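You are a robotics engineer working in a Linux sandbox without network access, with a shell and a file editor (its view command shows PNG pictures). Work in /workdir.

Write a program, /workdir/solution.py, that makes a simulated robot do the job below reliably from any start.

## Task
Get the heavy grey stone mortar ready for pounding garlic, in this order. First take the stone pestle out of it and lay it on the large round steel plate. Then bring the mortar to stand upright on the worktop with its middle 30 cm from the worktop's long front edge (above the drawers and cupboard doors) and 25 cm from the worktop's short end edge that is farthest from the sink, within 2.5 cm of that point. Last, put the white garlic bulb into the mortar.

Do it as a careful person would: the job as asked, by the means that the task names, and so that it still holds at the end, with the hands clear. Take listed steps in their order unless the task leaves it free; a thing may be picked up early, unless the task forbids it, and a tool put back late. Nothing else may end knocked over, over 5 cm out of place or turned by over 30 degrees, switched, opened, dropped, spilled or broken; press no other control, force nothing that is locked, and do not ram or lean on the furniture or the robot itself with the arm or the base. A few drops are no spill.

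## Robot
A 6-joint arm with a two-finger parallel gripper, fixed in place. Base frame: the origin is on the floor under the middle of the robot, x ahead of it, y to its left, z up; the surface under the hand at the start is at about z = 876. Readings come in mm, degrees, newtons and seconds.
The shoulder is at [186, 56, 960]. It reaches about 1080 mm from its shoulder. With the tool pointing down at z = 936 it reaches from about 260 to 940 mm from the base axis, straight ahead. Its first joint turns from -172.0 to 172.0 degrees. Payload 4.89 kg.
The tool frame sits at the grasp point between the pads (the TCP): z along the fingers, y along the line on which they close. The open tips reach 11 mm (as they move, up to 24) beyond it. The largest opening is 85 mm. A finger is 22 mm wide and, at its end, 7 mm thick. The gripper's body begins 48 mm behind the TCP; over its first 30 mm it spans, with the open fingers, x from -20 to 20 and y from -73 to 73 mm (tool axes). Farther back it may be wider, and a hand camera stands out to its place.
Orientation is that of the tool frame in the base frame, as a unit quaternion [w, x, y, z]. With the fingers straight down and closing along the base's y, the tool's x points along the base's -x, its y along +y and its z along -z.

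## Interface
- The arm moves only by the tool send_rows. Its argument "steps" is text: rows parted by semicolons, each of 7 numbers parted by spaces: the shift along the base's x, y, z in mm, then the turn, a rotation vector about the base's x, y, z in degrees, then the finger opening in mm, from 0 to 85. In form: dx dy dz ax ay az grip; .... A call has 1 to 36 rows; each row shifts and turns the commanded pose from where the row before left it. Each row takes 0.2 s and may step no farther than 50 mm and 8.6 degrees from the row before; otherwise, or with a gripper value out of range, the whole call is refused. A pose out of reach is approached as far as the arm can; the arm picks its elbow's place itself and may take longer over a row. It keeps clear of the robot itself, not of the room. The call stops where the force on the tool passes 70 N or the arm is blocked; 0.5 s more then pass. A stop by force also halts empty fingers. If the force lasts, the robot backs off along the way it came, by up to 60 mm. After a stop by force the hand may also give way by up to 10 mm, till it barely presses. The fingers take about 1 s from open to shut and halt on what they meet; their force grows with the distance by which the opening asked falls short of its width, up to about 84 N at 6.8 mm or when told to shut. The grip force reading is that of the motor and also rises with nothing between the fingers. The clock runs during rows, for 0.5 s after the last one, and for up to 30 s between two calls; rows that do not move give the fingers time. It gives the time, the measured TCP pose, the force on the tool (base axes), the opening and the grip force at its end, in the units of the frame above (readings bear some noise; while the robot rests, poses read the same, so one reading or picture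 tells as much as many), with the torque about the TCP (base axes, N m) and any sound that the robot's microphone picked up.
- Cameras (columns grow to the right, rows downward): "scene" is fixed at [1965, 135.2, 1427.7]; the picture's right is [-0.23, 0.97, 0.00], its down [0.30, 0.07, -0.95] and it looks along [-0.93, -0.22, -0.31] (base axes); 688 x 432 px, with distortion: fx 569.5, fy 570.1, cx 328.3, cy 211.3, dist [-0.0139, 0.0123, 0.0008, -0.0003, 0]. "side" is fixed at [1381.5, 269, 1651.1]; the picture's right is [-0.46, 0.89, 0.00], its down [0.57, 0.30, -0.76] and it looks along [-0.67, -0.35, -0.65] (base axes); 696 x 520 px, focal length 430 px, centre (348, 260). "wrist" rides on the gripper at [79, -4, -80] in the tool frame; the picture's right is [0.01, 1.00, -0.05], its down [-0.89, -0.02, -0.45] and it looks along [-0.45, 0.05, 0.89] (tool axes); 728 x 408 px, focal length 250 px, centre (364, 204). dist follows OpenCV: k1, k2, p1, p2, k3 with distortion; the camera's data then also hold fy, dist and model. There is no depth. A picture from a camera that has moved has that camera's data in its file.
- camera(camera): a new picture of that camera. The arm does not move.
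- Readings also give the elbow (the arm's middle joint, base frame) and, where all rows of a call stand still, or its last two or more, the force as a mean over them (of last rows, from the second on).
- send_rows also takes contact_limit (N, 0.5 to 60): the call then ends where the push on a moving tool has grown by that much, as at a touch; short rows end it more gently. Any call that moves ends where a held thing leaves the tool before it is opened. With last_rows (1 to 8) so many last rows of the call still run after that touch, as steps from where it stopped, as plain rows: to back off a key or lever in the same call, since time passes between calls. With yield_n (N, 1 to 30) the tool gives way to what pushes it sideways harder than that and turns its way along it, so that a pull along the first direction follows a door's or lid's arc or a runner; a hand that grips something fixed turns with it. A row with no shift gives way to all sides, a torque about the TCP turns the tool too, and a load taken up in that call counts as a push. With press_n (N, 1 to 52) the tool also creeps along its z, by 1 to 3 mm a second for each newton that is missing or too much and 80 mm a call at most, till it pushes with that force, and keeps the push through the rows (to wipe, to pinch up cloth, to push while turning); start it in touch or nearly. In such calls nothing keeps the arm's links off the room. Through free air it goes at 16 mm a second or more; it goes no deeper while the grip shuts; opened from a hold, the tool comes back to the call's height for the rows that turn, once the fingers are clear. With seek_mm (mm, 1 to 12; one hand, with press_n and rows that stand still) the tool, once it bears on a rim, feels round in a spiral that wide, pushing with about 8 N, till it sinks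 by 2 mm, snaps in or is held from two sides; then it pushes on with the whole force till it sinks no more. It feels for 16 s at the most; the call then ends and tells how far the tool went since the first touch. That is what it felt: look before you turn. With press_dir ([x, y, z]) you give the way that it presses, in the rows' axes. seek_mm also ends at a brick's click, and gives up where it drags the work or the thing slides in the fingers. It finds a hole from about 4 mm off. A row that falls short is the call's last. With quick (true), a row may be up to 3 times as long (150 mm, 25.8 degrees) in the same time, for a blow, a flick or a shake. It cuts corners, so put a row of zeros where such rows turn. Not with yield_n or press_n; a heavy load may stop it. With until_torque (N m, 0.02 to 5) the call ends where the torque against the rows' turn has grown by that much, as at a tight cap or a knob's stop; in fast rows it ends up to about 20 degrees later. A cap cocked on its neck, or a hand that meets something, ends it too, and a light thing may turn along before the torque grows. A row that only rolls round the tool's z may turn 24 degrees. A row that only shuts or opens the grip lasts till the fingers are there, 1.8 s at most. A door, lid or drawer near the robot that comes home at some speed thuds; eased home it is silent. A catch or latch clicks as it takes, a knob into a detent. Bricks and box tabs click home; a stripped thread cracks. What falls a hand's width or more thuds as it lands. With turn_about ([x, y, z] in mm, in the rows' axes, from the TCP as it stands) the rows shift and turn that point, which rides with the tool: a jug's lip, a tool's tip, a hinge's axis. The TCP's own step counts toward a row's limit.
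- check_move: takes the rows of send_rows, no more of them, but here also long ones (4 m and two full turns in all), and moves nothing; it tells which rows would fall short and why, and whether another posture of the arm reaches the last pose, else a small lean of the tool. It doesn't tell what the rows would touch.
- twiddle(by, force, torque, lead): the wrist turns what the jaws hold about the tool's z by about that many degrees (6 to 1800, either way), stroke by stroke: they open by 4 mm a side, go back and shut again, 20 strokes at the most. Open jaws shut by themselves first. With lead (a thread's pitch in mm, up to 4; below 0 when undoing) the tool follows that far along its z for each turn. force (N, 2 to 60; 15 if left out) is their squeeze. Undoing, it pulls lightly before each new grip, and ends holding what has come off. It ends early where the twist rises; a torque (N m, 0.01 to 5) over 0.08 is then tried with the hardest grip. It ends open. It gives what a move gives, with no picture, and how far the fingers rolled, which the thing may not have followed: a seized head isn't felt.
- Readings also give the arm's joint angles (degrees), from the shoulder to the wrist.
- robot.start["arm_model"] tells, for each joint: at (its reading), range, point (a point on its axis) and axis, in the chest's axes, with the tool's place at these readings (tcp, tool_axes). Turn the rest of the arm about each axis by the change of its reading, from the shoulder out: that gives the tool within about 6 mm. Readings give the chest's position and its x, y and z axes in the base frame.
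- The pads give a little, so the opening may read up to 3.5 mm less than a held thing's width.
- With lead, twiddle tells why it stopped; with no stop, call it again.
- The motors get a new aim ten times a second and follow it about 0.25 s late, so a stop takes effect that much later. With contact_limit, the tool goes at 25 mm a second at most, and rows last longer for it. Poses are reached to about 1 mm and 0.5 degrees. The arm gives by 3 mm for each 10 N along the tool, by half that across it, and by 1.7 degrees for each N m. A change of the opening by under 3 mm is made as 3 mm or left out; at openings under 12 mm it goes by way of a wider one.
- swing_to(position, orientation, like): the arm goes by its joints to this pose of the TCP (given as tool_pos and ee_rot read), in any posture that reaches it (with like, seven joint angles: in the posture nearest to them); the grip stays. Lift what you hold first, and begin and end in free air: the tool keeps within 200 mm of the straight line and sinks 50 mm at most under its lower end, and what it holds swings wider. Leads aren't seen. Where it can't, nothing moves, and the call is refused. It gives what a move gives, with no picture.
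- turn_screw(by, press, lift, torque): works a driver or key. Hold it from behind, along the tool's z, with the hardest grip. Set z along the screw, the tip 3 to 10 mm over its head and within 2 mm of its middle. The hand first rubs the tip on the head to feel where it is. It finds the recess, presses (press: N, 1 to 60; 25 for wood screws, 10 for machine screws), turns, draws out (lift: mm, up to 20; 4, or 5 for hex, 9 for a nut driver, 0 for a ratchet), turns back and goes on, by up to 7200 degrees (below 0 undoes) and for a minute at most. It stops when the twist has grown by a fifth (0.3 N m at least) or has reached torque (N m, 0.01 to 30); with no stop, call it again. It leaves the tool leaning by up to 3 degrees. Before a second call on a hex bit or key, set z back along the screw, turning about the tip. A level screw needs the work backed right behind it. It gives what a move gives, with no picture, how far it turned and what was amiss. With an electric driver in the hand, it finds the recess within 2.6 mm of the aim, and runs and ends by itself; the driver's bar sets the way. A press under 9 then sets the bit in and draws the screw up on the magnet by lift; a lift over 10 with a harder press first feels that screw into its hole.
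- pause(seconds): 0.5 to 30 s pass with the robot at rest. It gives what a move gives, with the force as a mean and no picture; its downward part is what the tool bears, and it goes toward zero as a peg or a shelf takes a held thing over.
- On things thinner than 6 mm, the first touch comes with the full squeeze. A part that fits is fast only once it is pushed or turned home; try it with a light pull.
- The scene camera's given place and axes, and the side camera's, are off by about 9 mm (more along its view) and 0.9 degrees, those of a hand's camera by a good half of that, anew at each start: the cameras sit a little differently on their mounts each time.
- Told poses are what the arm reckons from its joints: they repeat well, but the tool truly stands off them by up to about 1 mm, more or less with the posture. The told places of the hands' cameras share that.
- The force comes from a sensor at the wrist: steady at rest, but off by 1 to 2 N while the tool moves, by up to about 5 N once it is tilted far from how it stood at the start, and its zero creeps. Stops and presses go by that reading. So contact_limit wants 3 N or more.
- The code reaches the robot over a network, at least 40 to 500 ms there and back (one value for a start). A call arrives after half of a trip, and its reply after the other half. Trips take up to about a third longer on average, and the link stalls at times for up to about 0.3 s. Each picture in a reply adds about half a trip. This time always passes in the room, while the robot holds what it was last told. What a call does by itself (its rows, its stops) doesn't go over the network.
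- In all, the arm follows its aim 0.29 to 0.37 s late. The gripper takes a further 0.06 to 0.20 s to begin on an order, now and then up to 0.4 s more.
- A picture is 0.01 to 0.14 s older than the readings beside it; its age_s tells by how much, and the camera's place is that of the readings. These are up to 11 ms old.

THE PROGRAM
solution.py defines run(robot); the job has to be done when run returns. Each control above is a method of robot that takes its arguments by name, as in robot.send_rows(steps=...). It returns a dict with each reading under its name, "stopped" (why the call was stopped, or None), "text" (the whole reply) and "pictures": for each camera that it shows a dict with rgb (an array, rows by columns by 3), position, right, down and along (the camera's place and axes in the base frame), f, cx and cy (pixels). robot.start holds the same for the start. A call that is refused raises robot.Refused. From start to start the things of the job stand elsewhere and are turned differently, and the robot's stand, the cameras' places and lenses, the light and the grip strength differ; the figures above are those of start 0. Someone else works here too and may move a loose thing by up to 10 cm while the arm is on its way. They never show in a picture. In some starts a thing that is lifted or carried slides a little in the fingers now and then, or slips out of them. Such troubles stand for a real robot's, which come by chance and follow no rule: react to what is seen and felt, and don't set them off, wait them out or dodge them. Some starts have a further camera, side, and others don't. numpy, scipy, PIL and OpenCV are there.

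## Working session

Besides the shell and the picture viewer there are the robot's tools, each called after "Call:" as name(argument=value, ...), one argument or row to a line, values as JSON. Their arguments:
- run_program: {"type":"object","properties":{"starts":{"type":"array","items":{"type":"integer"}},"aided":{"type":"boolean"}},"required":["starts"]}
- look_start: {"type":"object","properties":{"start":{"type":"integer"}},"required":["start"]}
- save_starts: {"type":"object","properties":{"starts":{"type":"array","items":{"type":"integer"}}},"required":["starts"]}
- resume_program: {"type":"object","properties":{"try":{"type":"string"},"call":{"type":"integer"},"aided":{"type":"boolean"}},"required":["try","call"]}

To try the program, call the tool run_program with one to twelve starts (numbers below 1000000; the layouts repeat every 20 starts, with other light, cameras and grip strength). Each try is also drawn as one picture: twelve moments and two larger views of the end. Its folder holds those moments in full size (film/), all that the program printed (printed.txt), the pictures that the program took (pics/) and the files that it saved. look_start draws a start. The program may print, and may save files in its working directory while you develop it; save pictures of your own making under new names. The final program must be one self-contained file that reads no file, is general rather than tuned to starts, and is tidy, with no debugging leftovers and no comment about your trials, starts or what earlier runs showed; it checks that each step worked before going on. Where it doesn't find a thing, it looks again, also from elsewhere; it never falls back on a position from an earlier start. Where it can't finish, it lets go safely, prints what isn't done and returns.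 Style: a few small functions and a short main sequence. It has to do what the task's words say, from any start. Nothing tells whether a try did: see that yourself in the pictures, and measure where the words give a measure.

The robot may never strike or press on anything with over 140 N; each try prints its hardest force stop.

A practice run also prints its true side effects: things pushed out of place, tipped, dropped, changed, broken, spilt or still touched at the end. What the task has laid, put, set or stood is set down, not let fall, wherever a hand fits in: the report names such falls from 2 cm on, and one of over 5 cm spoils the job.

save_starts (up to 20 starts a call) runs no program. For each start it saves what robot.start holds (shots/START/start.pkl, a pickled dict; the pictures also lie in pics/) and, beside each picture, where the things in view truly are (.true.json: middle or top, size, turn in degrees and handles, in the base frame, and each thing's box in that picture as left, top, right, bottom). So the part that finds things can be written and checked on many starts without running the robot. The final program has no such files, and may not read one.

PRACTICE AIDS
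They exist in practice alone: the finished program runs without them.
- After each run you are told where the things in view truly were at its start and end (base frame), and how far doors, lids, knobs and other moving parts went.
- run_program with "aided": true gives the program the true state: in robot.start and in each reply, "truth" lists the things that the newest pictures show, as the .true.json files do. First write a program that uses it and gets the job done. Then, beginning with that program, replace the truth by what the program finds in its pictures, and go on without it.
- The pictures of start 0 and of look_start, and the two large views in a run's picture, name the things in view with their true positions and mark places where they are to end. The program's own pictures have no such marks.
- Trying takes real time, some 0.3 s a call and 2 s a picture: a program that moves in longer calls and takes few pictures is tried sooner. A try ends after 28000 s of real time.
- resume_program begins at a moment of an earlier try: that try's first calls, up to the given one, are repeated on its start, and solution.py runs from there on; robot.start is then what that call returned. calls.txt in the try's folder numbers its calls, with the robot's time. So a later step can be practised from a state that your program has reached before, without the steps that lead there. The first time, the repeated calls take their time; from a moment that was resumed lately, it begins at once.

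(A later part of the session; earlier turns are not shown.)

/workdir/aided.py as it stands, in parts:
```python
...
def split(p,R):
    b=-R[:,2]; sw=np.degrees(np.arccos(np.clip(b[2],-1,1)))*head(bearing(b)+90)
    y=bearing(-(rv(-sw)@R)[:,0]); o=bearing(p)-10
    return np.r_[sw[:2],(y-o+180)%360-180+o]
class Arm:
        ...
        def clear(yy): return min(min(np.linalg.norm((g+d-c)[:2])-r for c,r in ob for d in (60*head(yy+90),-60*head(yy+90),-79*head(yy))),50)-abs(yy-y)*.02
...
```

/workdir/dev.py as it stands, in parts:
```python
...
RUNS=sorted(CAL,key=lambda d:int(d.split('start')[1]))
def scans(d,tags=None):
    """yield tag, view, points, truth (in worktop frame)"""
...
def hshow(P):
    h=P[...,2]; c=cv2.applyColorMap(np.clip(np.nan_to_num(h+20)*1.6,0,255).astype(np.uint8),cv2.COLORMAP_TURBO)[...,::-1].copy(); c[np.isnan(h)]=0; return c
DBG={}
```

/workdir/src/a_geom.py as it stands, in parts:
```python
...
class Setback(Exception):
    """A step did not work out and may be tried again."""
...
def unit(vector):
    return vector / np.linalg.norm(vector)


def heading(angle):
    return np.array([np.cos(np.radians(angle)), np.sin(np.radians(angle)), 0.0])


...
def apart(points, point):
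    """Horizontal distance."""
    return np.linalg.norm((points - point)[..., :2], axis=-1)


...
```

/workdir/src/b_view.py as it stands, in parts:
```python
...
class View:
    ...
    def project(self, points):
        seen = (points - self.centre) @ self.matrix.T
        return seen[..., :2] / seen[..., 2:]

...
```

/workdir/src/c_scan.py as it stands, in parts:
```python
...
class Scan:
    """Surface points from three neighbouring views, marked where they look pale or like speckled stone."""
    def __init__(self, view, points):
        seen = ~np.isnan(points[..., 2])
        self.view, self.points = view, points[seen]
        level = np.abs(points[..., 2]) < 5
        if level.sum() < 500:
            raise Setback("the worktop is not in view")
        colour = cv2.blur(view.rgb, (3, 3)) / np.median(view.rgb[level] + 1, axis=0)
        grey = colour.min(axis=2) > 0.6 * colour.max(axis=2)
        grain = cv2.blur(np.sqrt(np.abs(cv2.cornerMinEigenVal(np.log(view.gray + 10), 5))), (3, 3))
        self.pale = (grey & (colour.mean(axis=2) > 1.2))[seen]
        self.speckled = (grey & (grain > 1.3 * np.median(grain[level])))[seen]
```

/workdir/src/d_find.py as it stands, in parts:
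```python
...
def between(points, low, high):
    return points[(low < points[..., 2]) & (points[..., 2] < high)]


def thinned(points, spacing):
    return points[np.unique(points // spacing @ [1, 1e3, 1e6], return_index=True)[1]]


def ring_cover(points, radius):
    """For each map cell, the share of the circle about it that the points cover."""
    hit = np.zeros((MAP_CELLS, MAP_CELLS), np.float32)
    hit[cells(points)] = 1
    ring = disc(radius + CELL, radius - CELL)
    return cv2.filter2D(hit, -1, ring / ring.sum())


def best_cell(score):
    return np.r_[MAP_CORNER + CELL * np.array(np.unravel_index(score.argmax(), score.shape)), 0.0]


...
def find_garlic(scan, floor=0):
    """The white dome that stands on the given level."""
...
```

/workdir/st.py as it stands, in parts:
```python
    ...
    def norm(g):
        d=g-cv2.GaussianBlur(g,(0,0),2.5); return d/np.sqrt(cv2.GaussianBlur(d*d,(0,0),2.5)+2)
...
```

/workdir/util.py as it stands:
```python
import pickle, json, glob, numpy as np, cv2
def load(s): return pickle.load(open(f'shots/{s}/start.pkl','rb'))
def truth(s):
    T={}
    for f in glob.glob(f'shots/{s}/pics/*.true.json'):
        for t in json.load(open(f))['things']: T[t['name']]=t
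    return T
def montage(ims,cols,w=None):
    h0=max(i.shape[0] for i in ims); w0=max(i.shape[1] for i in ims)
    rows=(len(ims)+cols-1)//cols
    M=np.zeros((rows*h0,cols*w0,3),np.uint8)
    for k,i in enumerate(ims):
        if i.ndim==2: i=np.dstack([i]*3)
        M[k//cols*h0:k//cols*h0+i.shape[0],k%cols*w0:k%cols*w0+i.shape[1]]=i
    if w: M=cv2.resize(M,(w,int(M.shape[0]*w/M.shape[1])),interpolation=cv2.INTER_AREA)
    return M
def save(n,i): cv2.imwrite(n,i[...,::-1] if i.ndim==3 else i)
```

```bash
cd /workdir && python - <<'E'
s=open('src/c_scan.py').read()
s=s.replace("(colour.mean(axis=2) > 1.4)","(colour.mean(axis=2) > 1.2)").replace("(grain > 0.015)","(grain > 1.3 * np.median(grain[level]))")
s=s.replace("        self.grain,self.colour=grain[seen],colour[seen]\n","")
s=s.replace("        level = np.abs(points[..., 2]) < 5\n","        level = np.abs(points[..., 2]) < 5\n        if level.sum() < 500:\n            raise Setback(\"the worktop is not in view\")\n").replace("level | ~level.any()","level")
open('src/c_scan.py','w').write(s)
E
cat > t_find.py <<'E'
exec(open('/workdir/dev.py').read())
cv2.setNumThreads(1)
what=sys.argv[1].split(',')
def vis(v,p,r):
    ring=p+r*np.array([heading(a) for a in range(0,360,30)])
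    px=v.project(ring).astype(int); ok=(px>=0).all(1)&(px<[728,408]).all(1)&(((ring-v.centre)@v.matrix[2])>0)
    return v.clear[px[ok,1],px[ok,0]].sum()/12
def one(d):
    R=[]
    for t,v,P,T in scans(d):
        s=Scan(v,P)
        for w in what:
            name,r={'plate':('steel plate',110),'mortar':('mortar',65),'garlic':('garlic bulb',35),'pestle':('pestle',50)}[w]
            DBG.clear(); t0=time.time()
            f=find_garlic(s,23) if (w=='garlic' and t=='end') else globals()['find_'+w](s)
            if name not in T: continue
            e=None if f is None else f.at-T[name]
            ang=np.degrees(np.arccos(f.axis@T['axis'])) if f and w=='pestle' and T[name][2]>60 else (f.axis[2]*57 if f else None)
            R.append(dict(w=w,d=d,t=t,e=e,ang=ang,vis=vis(v,T[name],r),dbg=dict(DBG),time=time.time()-t0,at=None if f is None else f.at))
    return R
from multiprocessing import Pool
R=sum(Pool(2).map(one,RUNS),[])
pickle.dump(R,open('/tmp/find.pkl','wb'))
for w in what:
    X=[r for r in R if r['w']==w]; print('==',w,len(X),'time max %.1f'%max(r['time'] for r in X))
    for t in dict.fromkeys(r['t'] for r in X):
        Y=[r for r in X if r['t']==t]; G=[r for r in Y if r['e'] is not None and np.hypot(*r['e'][:2])<20]
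        B=[r for r in Y if r['e'] is not None and np.hypot(*r['e'][:2])>=20]; M=[r for r in Y if r['e'] is None and r['vis']>.9]
        e=[np.hypot(*r['e'][:2]) for r in G]
        print(t,'n',len(Y),'good',len(G),'false',len(B),'missed',len(M),('err %.1f/%.1f'%(np.median(e),max(e)) if G else ''),
              *( [np.min([r['dbg'][w[0]] for r in G],0),np.max([r['dbg'][w[0]] for r in G],0)] if G and w in('garlic','pestle') else []), ('ang %.0f %.0f'%(np.median([r['ang'] for r in G]),max(r['ang'] for r in G)) if w=='pestle' and G else ''))
        for r in (B+M)[:4]: print('     ',r['d'][-7:],r['at'],r['e'],'vis %.1f'%r['vis'],{k:np.array(v) for k,v in r['dbg'].items()})
E
OMP_NUM_THREADS=1 python t_find.py plate,mortar,garlic,pestle
```

```text
== plate 154 time max 0.0
over n 14 good 3 false 0 missed 0 err 4.3/5.7 
mort n 14 good 0 false 1 missed 0  
      _start1 [ 536.5 -121.2    0. ] [ 10.2  17.7 -11.6] vis 1.0 {}
prepestle n 14 good 0 false 0 missed 0  
laid n 14 good 14 false 0 missed 0 err 1.1/3.5 
over2 n 14 good 3 false 0 missed 0 err 2.5/8.9 
premortar n 14 good 0 false 0 missed 0  
placed n 14 good 6 false 0 missed 0 err 3.1/8.3 
over3 n 14 good 0 false 1 missed 0  
      start13 [ 526.9 -441.8    0. ] [ -20.8 -311.6  -12.1] vis 0.3 {}
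pregarlic n 14 good 0 false 0 missed 0  
overmortar n 14 good 1 false 0 missed 0 err 4.1/4.1 
end n 14 good 3 false 0 missed 0 err 3.0/4.9 
== mortar 154 time max 0.1
over n 14 good 11 false 0 missed 1 err 1.9/16.9 
      _start1 None None vis 0.9 {}
mort n 14 good 14 false 0 missed 0 err 2.3/4.7 
prepestle n 14 good 13 false 1 missed 0 err 2.8/18.9 
      _start7 [  95.4 -900.5    0. ] [-20.1  -6.5 -44.8] vis 0.6 {}
laid n 14 good 0 false 0 missed 0  
over2 n 14 good 13 false 0 missed 0 err 2.1/4.6 
premortar n 14 good 14 false 0 missed 0 err 1.1/1.8 
placed n 14 good 9 false 0 missed 0 err 0.8/1.2 
over3 n 14 good 14 false 0 missed 0 err 1.3/3.3 
pregarlic n 14 good 3 false 0 missed 1 err 1.2/1.3 
      start13 None None vis 1.0 {}
overmortar n 14 good 14 false 0 missed 0 err 0.7/1.5 
end n 14 good 14 false 0 missed 0 err 1.0/2.3 
== garlic 154 time max 1.3
over n 14 good 9 false 1 missed 0 err 1.9/5.8 [146.1 166.   -5.5] [293.7 290.7   0.5] 
      _start9 [ 783.5 -573.9   -0.5] [ 749.8 -224.8  -25.8] vis 0.4 {'g': array([36.3, 40.6, -0.5])}
mort n 14 good 11 false 1 missed 1 err 2.5/6.2 [ 79.1 167.1  -6.3] [267.4 312.1   3.4] 
      start13 [ -41.9 -967.     1.6] [ -93.3 -638.4  -24.5] vis 0.0 {'g': array([53.2, 61.3,  1.6])}
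      _start3 None None vis 1.0 {'g': array([18.3,  2.8, -0.5])}
prepestle n 14 good 8 false 3 missed 0 err 5.8/10.6 [41.7 54.5 -4.4] [240.4 274.3   5.1] 
      _start4 [ 386.1 -964.4   -5.1] [ 337.5 -591.8  -30. ] vis 0.3 {'g': array([36.4, 45.1, -5.1])}
      _start6 [ 513.1 -388.5    2.6] [471.   38.5 -23.4] vis 0.0 {'g': array([46.8, 41.4,  2.6])}
      _start9 [ 366.1 -986.1    3.1] [ 332.4 -636.9  -22.2] vis 0.0 {'g': array([35.4, 47.7,  3.1])}
laid n 14 good 1 false 13 missed 0 err 3.1/3.1 [212.4 197.5  -1.4] [212.4 197.5  -1.4] 
      _start2 [ 590.3 -153.3    2.2] [358.3 303.1 -24.1] vis 0.0 {'g': array([190.6, 214.3,   2.2])}
      _start3 [ 779.2 -207.1    1.6] [598.6 335.7 -23.9] vis 0.0 {'g': array([143. , 145.4,   1.6])}
      _start4 [ 272.  -339.5   -4.4] [223.4  33.  -29.2] vis 0.0 {'g': array([75.9, 98.5, -4.4])}
      _start5 [ 617.6 -182.4    5.5] [454.5 321.7 -19.4] vis 0.0 {'g': array([ 46.9, 164.8,   5.5])}
over2 n 14 good 9 false 4 missed 0 err 1.7/3.9 [149.2 156.4  -3.6] [280.9 290.    0.8] 
      _start4 [ 252.5 -355.4   -1.9] [203.9  17.2 -26.7] vis 0.4 {'g': array([191.5, 194.9,  -1.9])}
      _start6 [490.3 -93.5  -1.9] [448.2 333.5 -27.9] vis 0.0 {'g': array([59.3, 63.1, -1.9])}
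      _start9 [ 786.3 -583.1    0.4] [ 752.6 -233.9  -24.9] vis 0.4 {'g': array([45.2, 46.8,  0.4])}
      start13 [508.6 -98.8  -1.7] [457.1 229.8 -27.8] vis 0.2 {'g': array([111.7, 104.5,  -1.7])}
premortar n 14 good 4 false 2 missed 0 err 2.2/9.1 [52.2 92.7 -2.2] [170.8 166.5   3.8] 
      start10 [ 218.  -989.4    6.9] [  38.6 -486.7  -19.3] vis 0.3 {'g': array([16.5, 41.9,  6.9])}
      start13 [   6.4 -960.2   12.8] [ -45.1 -631.6  -13.4] vis 0.0 {'g': array([23.8, 44.5, 12.8])}
placed n 14 good 8 false 3 missed 0 err 1.4/4.2 [108.9 100.   -2.6] [327.9 327.8   3.2] 
      _start4 [ 253.5 -356.6   -1.5] [204.9  16.  -26.4] vis 0.0 {'g': array([220.5, 199.2,  -1.5])}
      _start8 [ 514.1 -168.     5.1] [475.  489.9 -21.5] vis 0.0 {'g': array([49.3, 75.9,  5.1])}
      start13 [ 579.7 -838.9    2.9] [ 528.3 -510.2  -23.3] vis 0.0 {'g': array([49.7, 66.8,  2.9])}
over3 n 14 good 13 false 1 missed 0 err 1.1/2.8 [166.  166.   -3.2] [267.9 294.1   1.4] 
      _start6 [438.1 -68.5  -7.5] [396.  358.4 -33.5] vis 0.4 {'g': array([72. , 93.5, -7.5])}
pregarlic n 14 good 14 false 0 missed 0 err 1.4/3.0 [225.7 258.4  -3. ] [361.2 364.7   0.6] 
overmortar n 14 good 0 false 4 missed 0  
      _start1 [ 595.2 -181.8    4.3] [ 334.6   74.  -160.4] vis 0.4 {'g': array([ 60.3, 103.1,   4.3])}
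      _start2 [520.9 -81.5  -2. ] [ 231.2  196.5 -166.3] vis 0.5 {'g': array([117.7, 111.1,  -2. ])}
      _start3 [ 487.3 -662.2    2.3] [ 192.7 -362.6 -164.2] vis 0.5 {'g': array([31.8, 42.3,  2.3])}
      start11 [ 914.  -373.7    1.6] [ 642.2  -35.4 -163.5] vis 0.5 {'g': array([71.7, 71.8,  1.6])}
end n 14 good 14 false 0 missed 0 err 2.4/5.9 [157.6 170.2  -1.9] [287.9 321.9   2.8] 
== pestle 154 time max 0.6
over n 14 good 11 false 3 missed 0 err 2.6/3.7 131.3128072843001 412.0018966117716 ang 2 3
      _start1 [ 517.4 -570.5   18.1] [377.9 283.  -75.5] vis 1.0 {'p': array(78.2)}
      _start3 [ 146.2 -858.9   74.4] [ 43.1 -50.8 -19.1] vis 0.4 {'p': array(102.9)}
      _start8 [ 537.7 -527.    19.6] [454.1 294.4 -75. ] vis 0.6 {'p': array(77.3)}
mort n 14 good 14 false 0 missed 0 err 2.2/3.8 285.5666984840231 550.4874593106047 ang 2 2
prepestle n 14 good 14 false 0 missed 0 err 2.7/3.8 428.35541610925304 617.9295451826804 ang 2 3
laid n 14 good 14 false 0 missed 0 err 2.0/5.5 260.9821957957485 526.1647747044082 ang -2 -0
over2 n 14 good 3 false 11 missed 0 err 3.0/3.1 187.8445297890698 412.7988406605303 ang -1 0
      _start1 [478.8 -90.3   9.3] [-69.3  61.  -13.4] vis 0.6 {'p': array(111.1)}
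      _start2 [ 816.8 -449.3   12.7] [ 267.5 -328.8  -10.6] vis 0.4 {'p': array(70.4)}
      _start3 [ 143.3 -832.3   76.1] [-613.  -668.8   53.6] vis 0.0 {'p': array(76.6)}
      _start5 [ 443.6 -461.5    1.3] [-132.  -314.6  -21.6] vis 0.0 {'p': array(70.5)}
premortar n 14 good 0 false 4 missed 0  
      _start1 [ 369.5 -698.6   65.3] [-178.6 -547.3   42.7] vis 0.0 {'p': array(67.1)}
      _start5 [ 202.2 -733.7   40.3] [-373.4 -586.9   17.4] vis 0.0 {'p': array(84.7)}
      _start9 [  28.  -322.2   44.8] [-613.9 -235.4   22.4] vis 0.0 {'p': array(62.6)}
      start13 [ 143.6 -701.9   18. ] [-409.9 -570.2   -5.1] vis 0.0 {'p': array(89.3)}
placed n 14 good 3 false 10 missed 0 err 2.6/5.1 171.04140283802468 550.4985856049441 ang -2 -2
      _start1 [ 559.9 -170.9   30. ] [ 11.7 -19.6   7.4] vis 0.3 {'p': array(117.2)}
      _start2 [ 640.5 -160.2   15.8] [ 91.1 -39.7  -7.5] vis 0.3 {'p': array(145.7)}
      _start3 [ 416.9 -673.7   55.7] [-339.3 -510.2   33.2] vis 0.2 {'p': array(66.3)}
      _start5 [ 516.5 -233.6    7. ] [-59.1 -86.8 -15.9] vis 0.0 {'p': array(88.5)}
over3 n 14 good 1 false 10 missed 0 err 2.7/2.7 379.385613771656 379.385613771656 ang -2 -2
      _start1 [ 586.3 -525.1   22.6] [  38.2 -373.8   -0. ] vis 0.1 {'p': array(79.)}
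      _start2 [ 400.8 -928.9   29.5] [-148.6 -808.4    6.2] vis 0.0 {'p': array(73.)}
      _start6 [397.3 -33.8   3.8] [-87.6  68.8 -19.2] vis 0.4 {'p': array(78.3)}
      _start8 [ 337.6 -421.1    4.2] [-157.2 -262.1  -19.4] vis 0.0 {'p': array(82.6)}
pregarlic n 14 good 1 false 9 missed 0 err 5.2/5.2 324.7216341779683 324.7216341779683 ang -3 -3
      _start1 [ 303.2 -400.1   14.3] [-244.9 -248.8   -8.4] vis 0.0 {'p': array(74.3)}
      _start2 [ 236.8 -421.    -1.8] [-312.6 -300.5  -25. ] vis 0.0 {'p': array(67.6)}
      _start5 [ 296.  -848.5   22.7] [-279.6 -701.7   -0.2] vis 0.0 {'p': array(85.3)}
      _start6 [ 220.9 -326.7   23.1] [-264.  -224.1    0.2] vis 0.0 {'p': array(95.2)}
overmortar n 14 good 2 false 9 missed 0 err 10.1/12.7 266.4128544358816 383.69175663757756 ang -1 -1
      _start4 [ 527.1 -399.1   23. ] [240.1 -78.    4.1] vis 0.4 {'p': array(114.5)}
      _start5 [ 496.6 -687.9   55.8] [ -79.  -541.1   32.9] vis 0.0 {'p': array(72.3)}
      _start6 [459.7 -14.8  13.8] [-25.1  87.8  -9.2] vis 0.2 {'p': array(80.7)}
      _start7 [ 428.1 -791.1   33.6] [ -74.4 -615.6   10.7] vis 0.0 {'p': array(71.6)}
end n 14 good 1 false 11 missed 0 err 7.0/7.0 266.4115661443443 266.4115661443443 ang -2 -2
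      _start1 [ 285.7 -265.    38.9] [-262.5 -113.7   16.3] vis 0.3 {'p': array(62.6)}
      _start2 [ 637.5 -162.2   12.3] [ 88.1 -41.7 -11. ] vis 0.3 {'p': array(197.9)}
      _start3 [ 558.6 -406.1   16.5] [-197.6 -242.5   -6.1] vis 0.0 {'p': array(70.7)}
      _start5 [ 496.2 -229.     7.7] [-79.4 -82.2 -15.2] vis 0.0 {'p': array(67.9)}
```

```bash
cd /workdir && python - <<'E'
exec(open('/workdir/dev.py').read())
ims=[]
for d in RUNS:
    for t,v,P,T in scans(d,['placed','mort']):
        s=Scan(v,P)
        if t=='placed':
            c=ring_cover(between(s.points,74,106),56).max(); print(d[-3:],'%.2f'%c,T['mortar'],end='; ')
            if c<.45 and len(ims)<6: ims+=[v.rgb.astype(np.uint8),hshow(P)]
        elif d.endswith('t3'): ims+=[v.rgb.astype(np.uint8),hshow(P)]
save('v/a.png',montage(ims,2,1100))
E
```

```text
rt1 1.00 [ 251.8 -302.1   45.6]; rt2 1.00 [ 250.2 -299.8   45.3]; rt3 1.00 [ 250.  -299.8   44.5]; rt4 0.33 [ 164.2 -841.4   44.9]; rt5 1.00 [ 251.7 -299.6   44.9]; rt6 1.00 [ 250.4 -299.6   45. ]; rt7 0.44 [ 100.5 -856.3   44.8]; rt8 0.44 [  87.1 -793.5   46.6]; rt9 1.00 [ 250.2 -300.6   44.3]; t10 0.44 [ 153.7 -794.6   45.2]; t11 1.00 [ 250.5 -299.7   45.1]; t12 0.41 [ 145.2 -880.8   45. ]; t13 1.00 [ 252.4 -304.1   45.1]; t14 1.00 [ 250.2 -299.8   45.6]; 
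```

View /workdir/v/a.png

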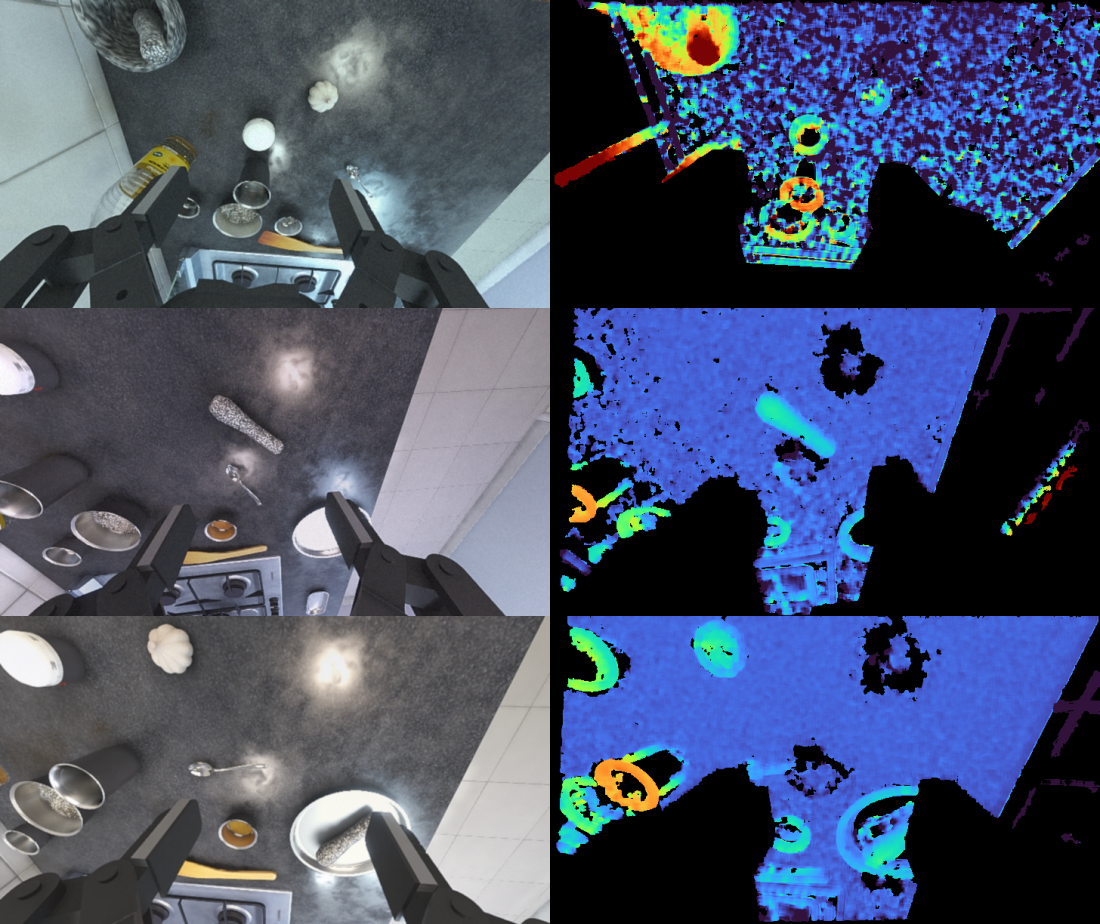

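```bash
cd /workdir && python - <<'E'
s=open('src/d_find.py').read()
s=s[:s.index("def best_cell")]+'''def places(mask):
    return np.insert(MAP_CORNER + CELL * np.argwhere(mask), 2, 0, axis=1).astype(float)


def misfit(points, outline, origin, axis=UP):
    """Distance of the points from the surface that an outline sweeps round an axis."""
    along = (points - origin) @ axis
    flat = np.linalg.norm(points - origin - along[:, None] * axis, axis=1) + 1j * along
    corners = np.array(outline) @ [1, 1j]
    sides, offset = np.diff(corners), flat[:, None] - corners[:-1]
    return np.abs(offset - sides * np.clip((offset / sides).real, 0, 1)).min(axis=1)


def refine(residuals, guess):
    return least_squares(residuals, guess, loss="cauchy", f_scale=3, max_nfev=25).x


def best_fit(points, outline, guesses, enough, upright=True):
    """Refine the likeliest guesses. Points on the surface count for a fit, points just off it against it."""
    def around(thing):
        return points[tree.query_ball_point(thing.at, np.hypot(*np.max(outline, axis=0)) + 25)]

    def likeness(thing):
        gaps = misfit(around(thing), outline, *thing)
        return np.sum(1.5 * np.exp(-(gaps / 5) ** 2) - 0.5 * (gaps < 25))

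    def refined(thing):
        def changed(x):
            return Thing(thing.at + x[:3], UP if upright else unit(thing.axis + x[3:] / 50))
        near = around(thing)
        near = near[misfit(near, outline, *thing) < 15]
        return changed(refine(lambda x: np.r_[misfit(near, outline, *changed(x)), x / 20], np.zeros(6)))

    points = thinned(points, 4)
    tree = cKDTree(points)
    best = max(map(refined, sorted(guesses, key=likeness)[-8:]), key=likeness, default=None)
    DBG['s']=best and likeness(best)
    return best if best and likeness(best) > enough else None


def find_plate(scan):
    rim = between(scan.points, PLATE_HEIGHT - 8, PLATE_HEIGHT + 12)
    dark = scan.points[~scan.pale & ~scan.speckled]
    cover = ring_cover(rim, PLATE_RADIUS) - ring_cover(rim, PLATE_RADIUS + 30) - ring_cover(dark, PLATE_RADIUS - 35)
    DBG['s']=cover.max()*100
    if cover.max() < 0.35:
        return None
    guess = places(cover == cover.max())[0]
    rim = thinned(rim[np.abs(apart(rim, guess) - PLATE_RADIUS) < 14], 3)
    return Thing(refine(lambda middle: apart(rim, middle) - PLATE_RADIUS, guess) * [1, 1, 0], UP)


def find_mortar(scan):
    stone = between(scan.points[scan.speckled], 14, MORTAR_HEIGHT + 16)
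    cover = ring_cover(between(stone, MORTAR_HEIGHT - 16, np.inf), MORTAR_WALL)
    guesses = places(cover > max(0.25, 0.7 * cover.max()))
    return best_fit(stone, MORTAR, [Thing(foot, UP) for foot in guesses], 300)


def find_garlic(scan, floor=0):
    """The white bulb that lies on the given level."""
    white = between(scan.points[scan.pale & ~scan.speckled], floor + 10, floor + 75)
    cover = ring_cover(between(white, floor + 10, floor + 45), 20)
    return best_fit(white, GARLIC, [Thing(foot + floor * UP, UP) for foot in places(cover > 0.5)], 80)


def find_pestle(scan):
    """The pestle's middle, and its axis from the head to the handle."""
    stone = between(scan.points[scan.speckled], 14, 200)
    mortar = find_mortar(scan)
    if mortar:
        stone = stone[misfit(stone, MORTAR, mortar.at) > 8]
    tree, guesses = cKDTree(thinned(stone, 4)), []
    for point in RANDOM.permutation(np.tile(tree.data, (3, 1)))[:1500]:
        other = tree.data[RANDOM.choice(tree.query_ball_point(point, 140))]
        if np.linalg.norm(other - point) > 40:
            axis = unit(other - point)
            middle = (point + other) / 2 + 11 * unit(point - scan.view.centre) + RANDOM.uniform(-25, 25) * axis
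            guesses += [Thing(middle, axis), Thing(middle, -axis)]
    return best_fit(stone, PESTLE, guesses, 200, upright=False)
'''
open('src/d_find.py','w').write(s)
t=open('t_find.py').read()
t=t[:t.index("for w in what:\n    X=")]+'''for w in what:
    X=[r for r in R if r['w']==w and not (r['d'].endswith('t3') and r['t'] in('mort','over','over2'))]; print('==',w,len(X),'time max %.1f'%max(r['time'] for r in X))
    for t in dict.fromkeys(r['t'] for r in X):
        Y=[r for r in X if r['t']==t]; G=[r for r in Y if r['e'] is not None and np.hypot(*r['e'][:2])<12]
        B=[r for r in Y if r['e'] is not None and np.hypot(*r['e'][:2])>=12]; M=[r for r in Y if r['e'] is None and r['vis']>.9]
        e=[np.hypot(*r['e'][:2]) for r in G]
        if G: print(t,len(G),'err %.1f/%.1f'%(np.median(e),max(e)),'score',np.percentile([r['dbg']['s'] for r in G],[0,50,100]).round(),'dz %.1f'%np.median([r['e'][2] for r in G]))
        for r in (B+M)[:4]: print('     ',t,r['d'][-3:],r['at'],r['e'],'vis %.1f'%r['vis'],np.array([r['dbg']['s'] or 0]))
    print(' neg',np.sort([r['dbg']['s'] or 0 for r in X if r['e'] is None and r['vis']<.2])[-5:])
'''
open('t_find.py','w').write(t)
E
OMP_NUM_THREADS=1 python t_find.py plate,mortar,garlic,pestle
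```

```text
== plate 151 time max 0.0
over 4 err 3.3/5.8 score [39. 46. 55.] dz -12.0
      mort rt1 [ 533.9 -122.4    0. ] [  7.5  16.5 -11.6] vis 1.0 [39.]
laid 14 err 1.4/3.5 score [71. 81. 91.] dz -11.6
over2 5 err 4.6/8.4 score [36. 44. 49.] dz -12.0
placed 8 err 4.0/5.8 score [36. 48. 67.] dz -12.0
overmortar 2 err 3.3/4.9 score [36. 36. 37.] dz -11.8
end 3 err 4.2/4.7 score [40. 46. 51.] dz -12.0
 neg [20.8 23.2 23.7 24.6 27.1]
== mortar 151 time max 0.2
over 13 err 2.0/3.9 score [ 459.  696. 1177.] dz -43.1
mort 13 err 1.6/4.1 score [1063. 1198. 1315.] dz -42.1
prepestle 14 err 0.9/3.3 score [ 458.  867. 1098.] dz -42.5
over2 13 err 2.4/4.8 score [ 629.  968. 1532.] dz -42.6
premortar 14 err 1.0/2.0 score [1059. 1493. 1640.] dz -43.0
placed 9 err 0.8/1.1 score [1513. 1590. 1730.] dz -43.3
over3 14 err 1.3/3.7 score [ 903. 1332. 1570.] dz -42.9
pregarlic 4 err 1.3/1.6 score [346. 464. 655.] dz -42.7
overmortar 14 err 0.8/1.4 score [ 964. 1422. 1773.] dz -44.9
end 14 err 0.9/2.3 score [1014. 1308. 1541.] dz -43.0
 neg [ 0.   0.   0.   0.  69.2]
== garlic 151 time max 0.2
over 8 err 2.9/4.9 score [113. 174. 220.] dz -28.7
mort 11 err 2.1/5.5 score [ 86. 142. 187.] dz -28.3
prepestle 5 err 6.2/12.0 score [ 84. 115. 194.] dz -26.5
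      prepestle t11 None None vis 1.0 [62.]
laid 1 err 2.7/2.7 score [214. 214. 214.] dz -28.0
over2 8 err 2.0/4.2 score [100. 170. 213.] dz -27.5
premortar 3 err 4.0/10.2 score [115. 139. 180.] dz -27.8
placed 8 err 1.7/4.6 score [120. 210. 276.] dz -27.1
over3 13 err 2.5/4.8 score [120. 135. 193.] dz -27.8
pregarlic 14 err 1.4/3.1 score [206. 241. 283.] dz -27.1
end 12 err 2.3/6.1 score [108. 137. 195.] dz -26.5
      end rt4 [ 175.9 -629.2   29.9] [ 11.1 216.3 -19. ] vis 1.0 [189.7]
      end t11 [ 267.7 -669.9   29.7] [  19.1 -371.4  -20.5] vis 1.0 [119.1]
 neg [49.5 49.8 54.8 57.6 59.5]
== pestle 151 time max 0.8
over 9 err 2.3/4.4 score [282. 313. 412.] dz -1.2
      over rt4 None None vis 1.0 [172.]
mort 13 err 2.7/4.0 score [418. 467. 592.] dz -1.7
prepestle 14 err 2.8/3.9 score [526. 591. 653.] dz -1.4
laid 14 err 1.9/5.4 score [279. 518. 545.] dz -2.8
over2 3 err 2.9/3.1 score [204. 251. 475.] dz -6.5
placed 3 err 2.7/5.1 score [219. 293. 590.] dz -3.7
      placed t13 [ 591.  -168.    28.2] [ 37.5 -36.3   5.1] vis 0.5 [206.4]
over3 1 err 2.5/2.5 score [441. 441. 441.] dz -4.1
pregarlic 1 err 5.2/5.2 score [373. 373. 373.] dz -1.4
overmortar 1 err 7.6/7.6 score [435. 435. 435.] dz -6.2
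      overmortar rt1 [ 560.2 -158.7   20.1] [12.1 -7.4 -2.6] vis 0.8 [309.8]
end 1 err 6.5/6.5 score [312. 312. 312.] dz -8.9
      end rt2 [ 637.4 -162.7   12.1] [ 88.  -42.2 -11.2] vis 0.3 [233.7]
      end t13 [ 592.8 -166.4   26.3] [ 39.3 -34.7   3.2] vis 0.4 [215.1]
 neg [126.  126.2 135.  137.9 154.6]
```

```bash
cd /workdir && for s in 5 13; do grep -E "^(in|lift|low|touch|open|out) t" runs/005_start$s/out.txt | cut -c1-215 | sed -e 's/the force on the tool.*//' -e 's/J6.*STOP/STOP/' -e 's/J6 [-0-9.]* //'; done; grep -h "left the tool" runs/005_start{4,10}/out.txt | cut -c1-400; grep -h "^touch t" runs/005_start5/out.txt | head -1
```

```text
in t 42.4 p [ 399.4 -701.3  999.7] err [ 0.6 -0.1  0.4] F [1.6, 0.3, 2.3] T [0.02, 0.33, -0.1] gap 60.5 0.0  
lift t 47.1 p [ 399.2 -701.6 1019.2] err [-0.2 -0.3 -0.4] F [1.9, 0, -2.5] T [0.04, 0.2, -0.1] gap 27.1 32.3  
lift t 49.7 p [ 399.2 -702.2 1109.3] err [ 0.  -0.6  0.1] F [2, -0.1, -2.1] T [0.08, 0.25, -0.11] gap 27.1 31.4  
low t 67.2 p [851.5 -22.4 921.9] err [ 0.  -0.3 -0.1] F [1.2, -0.3, -1.8] T [0.25, 0.29, -0.07] gap 27.1 32.2  
touch t 71.0 p [851.9 -22.3 899.7] err [ 0.4 -0.2 17.7] F [1.4, -0.8, -1.9] T [0.29, 0.27, -0.07] gap 27.1 31.8 STOP stopped in row 14: 
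open t 73.3 p [852.  -22.4 899.7] err [ 0.1 -0.1  0. ] F [1.5, -0.5, 0.4] T [0.1, 0.18, -0.09] gap 45.3 0.0  
in t 100.4 p [ 341.4 -683.5  939.1] err [-0.3 -0.3  0.1] F [1.1, -1, 0.7] T [0.15, 0.16, -0.01] gap 60.0 0.0  
lift t 105.3 p [ 341.8 -683.3  958.5] err [ 0.3  0.1 -0.9] F [0.4, -0.3, -14.1] T [0.76, 0.35, -0.01] gap 15.6 32.0  
lift t 108.5 p [ 342.  -683.  1051.2] err [0.3 0.2 0.2] F [-0.2, -0.6, -13.9] T [0.79, 0.25, -0.03] gap 15.6 32.0  
low t 118.9 p [ 521.6 -126.   958.5] err [ 0.6  0.4 -0.5] F [0.4, -0.9, -13.3] T [0.85, 0.35, 0.01] gap 15.6 31.6  
touch t 122.6 p [ 521.9 -125.6  939.4] err [ 0.9  0.8 10.4] F [-0.5, -0.6, -10.5] T [0.75, 0.21, 0] gap 15.6 31.9 STOP stopped in row 14: 
open t 124.6 p [ 522.1 -126.4  939.4] err [ 0.2 -0.8  0. ] F [0.6, 0.2, 0.5] T [-0.02, 0.09, -0.03] gap 45.3 0.1  
in t 145.0 p [ 437.4 -374.5  898.1] err [-0.6 -0.5  0.1] F [1, -0.5, 1.2] T [0.07, 0.16, 0.01] gap 85.1 0.1  
lift t 155.2 p [ 438.4 -373.1  916.6] err [ 0.4  0.9 -0.4] F [0.1, -0.7, -0.7] T [0.1, 0.01, -0.01] gap 55.2 31.0  
lift t 158.2 p [ 437.9 -373.9 1027.3] err [-0.1  0.1  0.3] F [0.3, 0, -0.6] T [0.02, 0.06, -0.01] gap 55.2 31.0  
touch t 172.0 p [ 543.7 -178.   934.7] err [-0.3  0.  19.7] F [-0.2, -1.7, 1.3] T [0.18, -0.03, 0] gap 55.2 30.7 STOP stopped in row 24: 
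open t 174.3 p [ 543.7 -177.9  935. ] err [0.  0.1 0.3] F [-0.1, -0.6, 1.3] T [0.1, -0.03, 0.01] gap 63.7 0.0  
out t 176.5 p [ 543.5 -178.  1014.9] err [-0.2 -0.1 -0.1] F [0.4, -0.5, -0.6] T [0.08, 0.07, -0.03] gap 63.7 0.1  
in t 50.3 p [ 429.  -555.1 1000. ] err [0.  0.6 0.7] F [-0.4, -0.5, -0.9] T [0.02, -0.11, 0.03] gap 60.5 0.0  
lift t 56.5 p [ 428.7 -554.9 1020. ] err [-0.4  0.2 -0.1] F [0.8, -0.9, -4.2] T [0.15, 0, 0.04] gap 26.7 56.8  
lift t 59.4 p [ 428.8 -555.4 1109.8] err [ 0.1 -0.5 -0.2] F [0.3, -1.1, -4.8] T [0.18, -0.09, 0.06] gap 26.7 57.1  
low t 78.2 p [793.6 181.1 921.1] err [-0.4 -0.6  0.1] F [-0.3, -1.3, -4] T [0.19, 0.08, 0.11] gap 26.7 56.6  
touch t 81.4 p [794.1 181.4 911.1] err [ 0.1 -0.3 30.1] F [0.1, -1.2, -2.4] T [0.09, -0.04, 0.09] gap 26.7 56.6 STOP stopped in row 8: 
open t 84.2 p [794.1 181.5 911.1] err [0.  0.1 0. ] F [-0.2, -0.9, -0.9] T [0.06, -0.08, 0.07] gap 45.3 0.0  
in t 117.9 p [ 385.8 -558.4  938. ] err [0.  0.2 0. ] F [-0.4, -0.4, 0.6] T [0.09, -0.05, 0.03] gap 60.1 0.0  
lift t 123.7 p [ 385.9 -558.6  963.3] err [ 0.2 -0.4  5.1] F [-0.7, -1.9, 1.5] T [0.07, -0.02, -0.04] gap 16.4 56.8  
lift t 127.5 p [ 385.3 -558.  1043.7] err [-0.5  0.6 -6.3] F [0, -0.1, -14] T [0.72, 0.39, 0] gap 16.4 56.5  
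low t 138.3 p [521.4  12.  967.7] err [ 1.3 -1.2  9.7] F [-1, -0.2, 9.3] T [0.27, 0.21, 0.01] gap 16.4 56.6  
touch t 140.5 p [521.2  12.2 967.9] err [ 1.1 -1.  39.9] F [-0.8, 0, -9.6] T [0.57, 0.12, 0.01] gap 16.4 56.8 STOP stopped in row 3: 
open t 142.9 p [521.2  13.1 967.5] err [ 0.   0.9 -0.4] F [-0.7, -0.3, -0.3] T [0.06, -0.1, 0.02] gap 45.3 0.0  
in t 169.8 p [352.6 -80.9 896.4] err [-0.4  0.1 -0.6] F [0, 0.1, 0.8] T [0, -0.01, 0.02] gap 85.2 0.0  
lift t 179.6 p [352.9 -81.3 916.1] err [-0.1 -0.3  0.1] F [0.2, -0.7, -1.2] T [0.1, 0.01, 0.01] gap 54.9 22.5  
lift t 182.8 p [ 353.   -81.1 1025.4] err [ 0.  -0.1 -0.6] F [-0.4, -0.5, -1] T [0.07, -0.05, 0.01] gap 54.9 21.8  
touch t 199.2 p [551.5 -39.4 933.9] err [ 0.5 -0.4 19.9] F [-0.6, -0.5, 1.5] T [0.19, -0.01, 0.05] gap 54.9 22.4 STOP stopped in row 24: 
open t 202.4 p [551.6 -39.3 934.3] err [0.1 0.1 0.4] F [0, 0.2, 1.3] T [0.03, -0.04, 0.05] gap 63.5 0.1  
out t 204.8 p [ 551.6  -39.6 1014. ] err [ 0.  -0.3 -0.3] F [-0.2, -0.5, -0.6] T [0.08, -0.04, 0.01] gap 63.5 0.1  
carry t 62.3 p [ 508.4  -36.1 1093.5] err [ -64.  -116.9   40.5] F [1.3, 0.7, 1.4] T [-0.02, 0.27, -0.18] gap 0.0 34.7 J6 -88.0 STOP stopped in row 5: the held thing left the tool; the commanded pose is now the measured one {'heard': 'thud', 'stopped in row 5': 'the held thing left the tool; the commanded pose is now the measured one'}
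lift t 111.8 p [ 419.7 -568.5  996.6] err [ 0.   0.3 -9. ] F [0.1, 0.7, 0.1] T [-0.07, 0.01, -0.04] gap 0.0 34.5 J6 -101.8 STOP stopped in row 5: the held thing left the tool; the commanded pose is now the measured one {'stopped in row 5': 'the held thing left the tool; the commanded pose is now the measured one'}
carry t 110.2 p [ 452.  -406.3 1052. ] err [ -44.2 -450.3    1. ] F [-0.2, 0.2, -0.3] T [-0.02, -0.03, -0.01] gap 0.0 19.8 J6 -94.4 STOP stopped in row 8: the held thing left the tool; the commanded pose is now the measured one {'heard': 'thud', 'stopped in row 8': 'the held thing left the tool; the commanded pose is now the measured one'}
touch t 71.0 p [851.9 -22.3 899.7] err [ 0.4 -0.2 17.7] F [1.4, -0.8, -1.9] T [0.29, 0.27, -0.07] gap 27.1 31.8 J6 -144.3 STOP stopped in row 14: the force on the tool changed by as much as was asked; the commanded pose now lies on the row's line, as far along as the tool got {'stopped in row 14': "the force on the tool changed by as much as was asked; the commanded pose now lies on the row's line, as far along as the tool got"}
```

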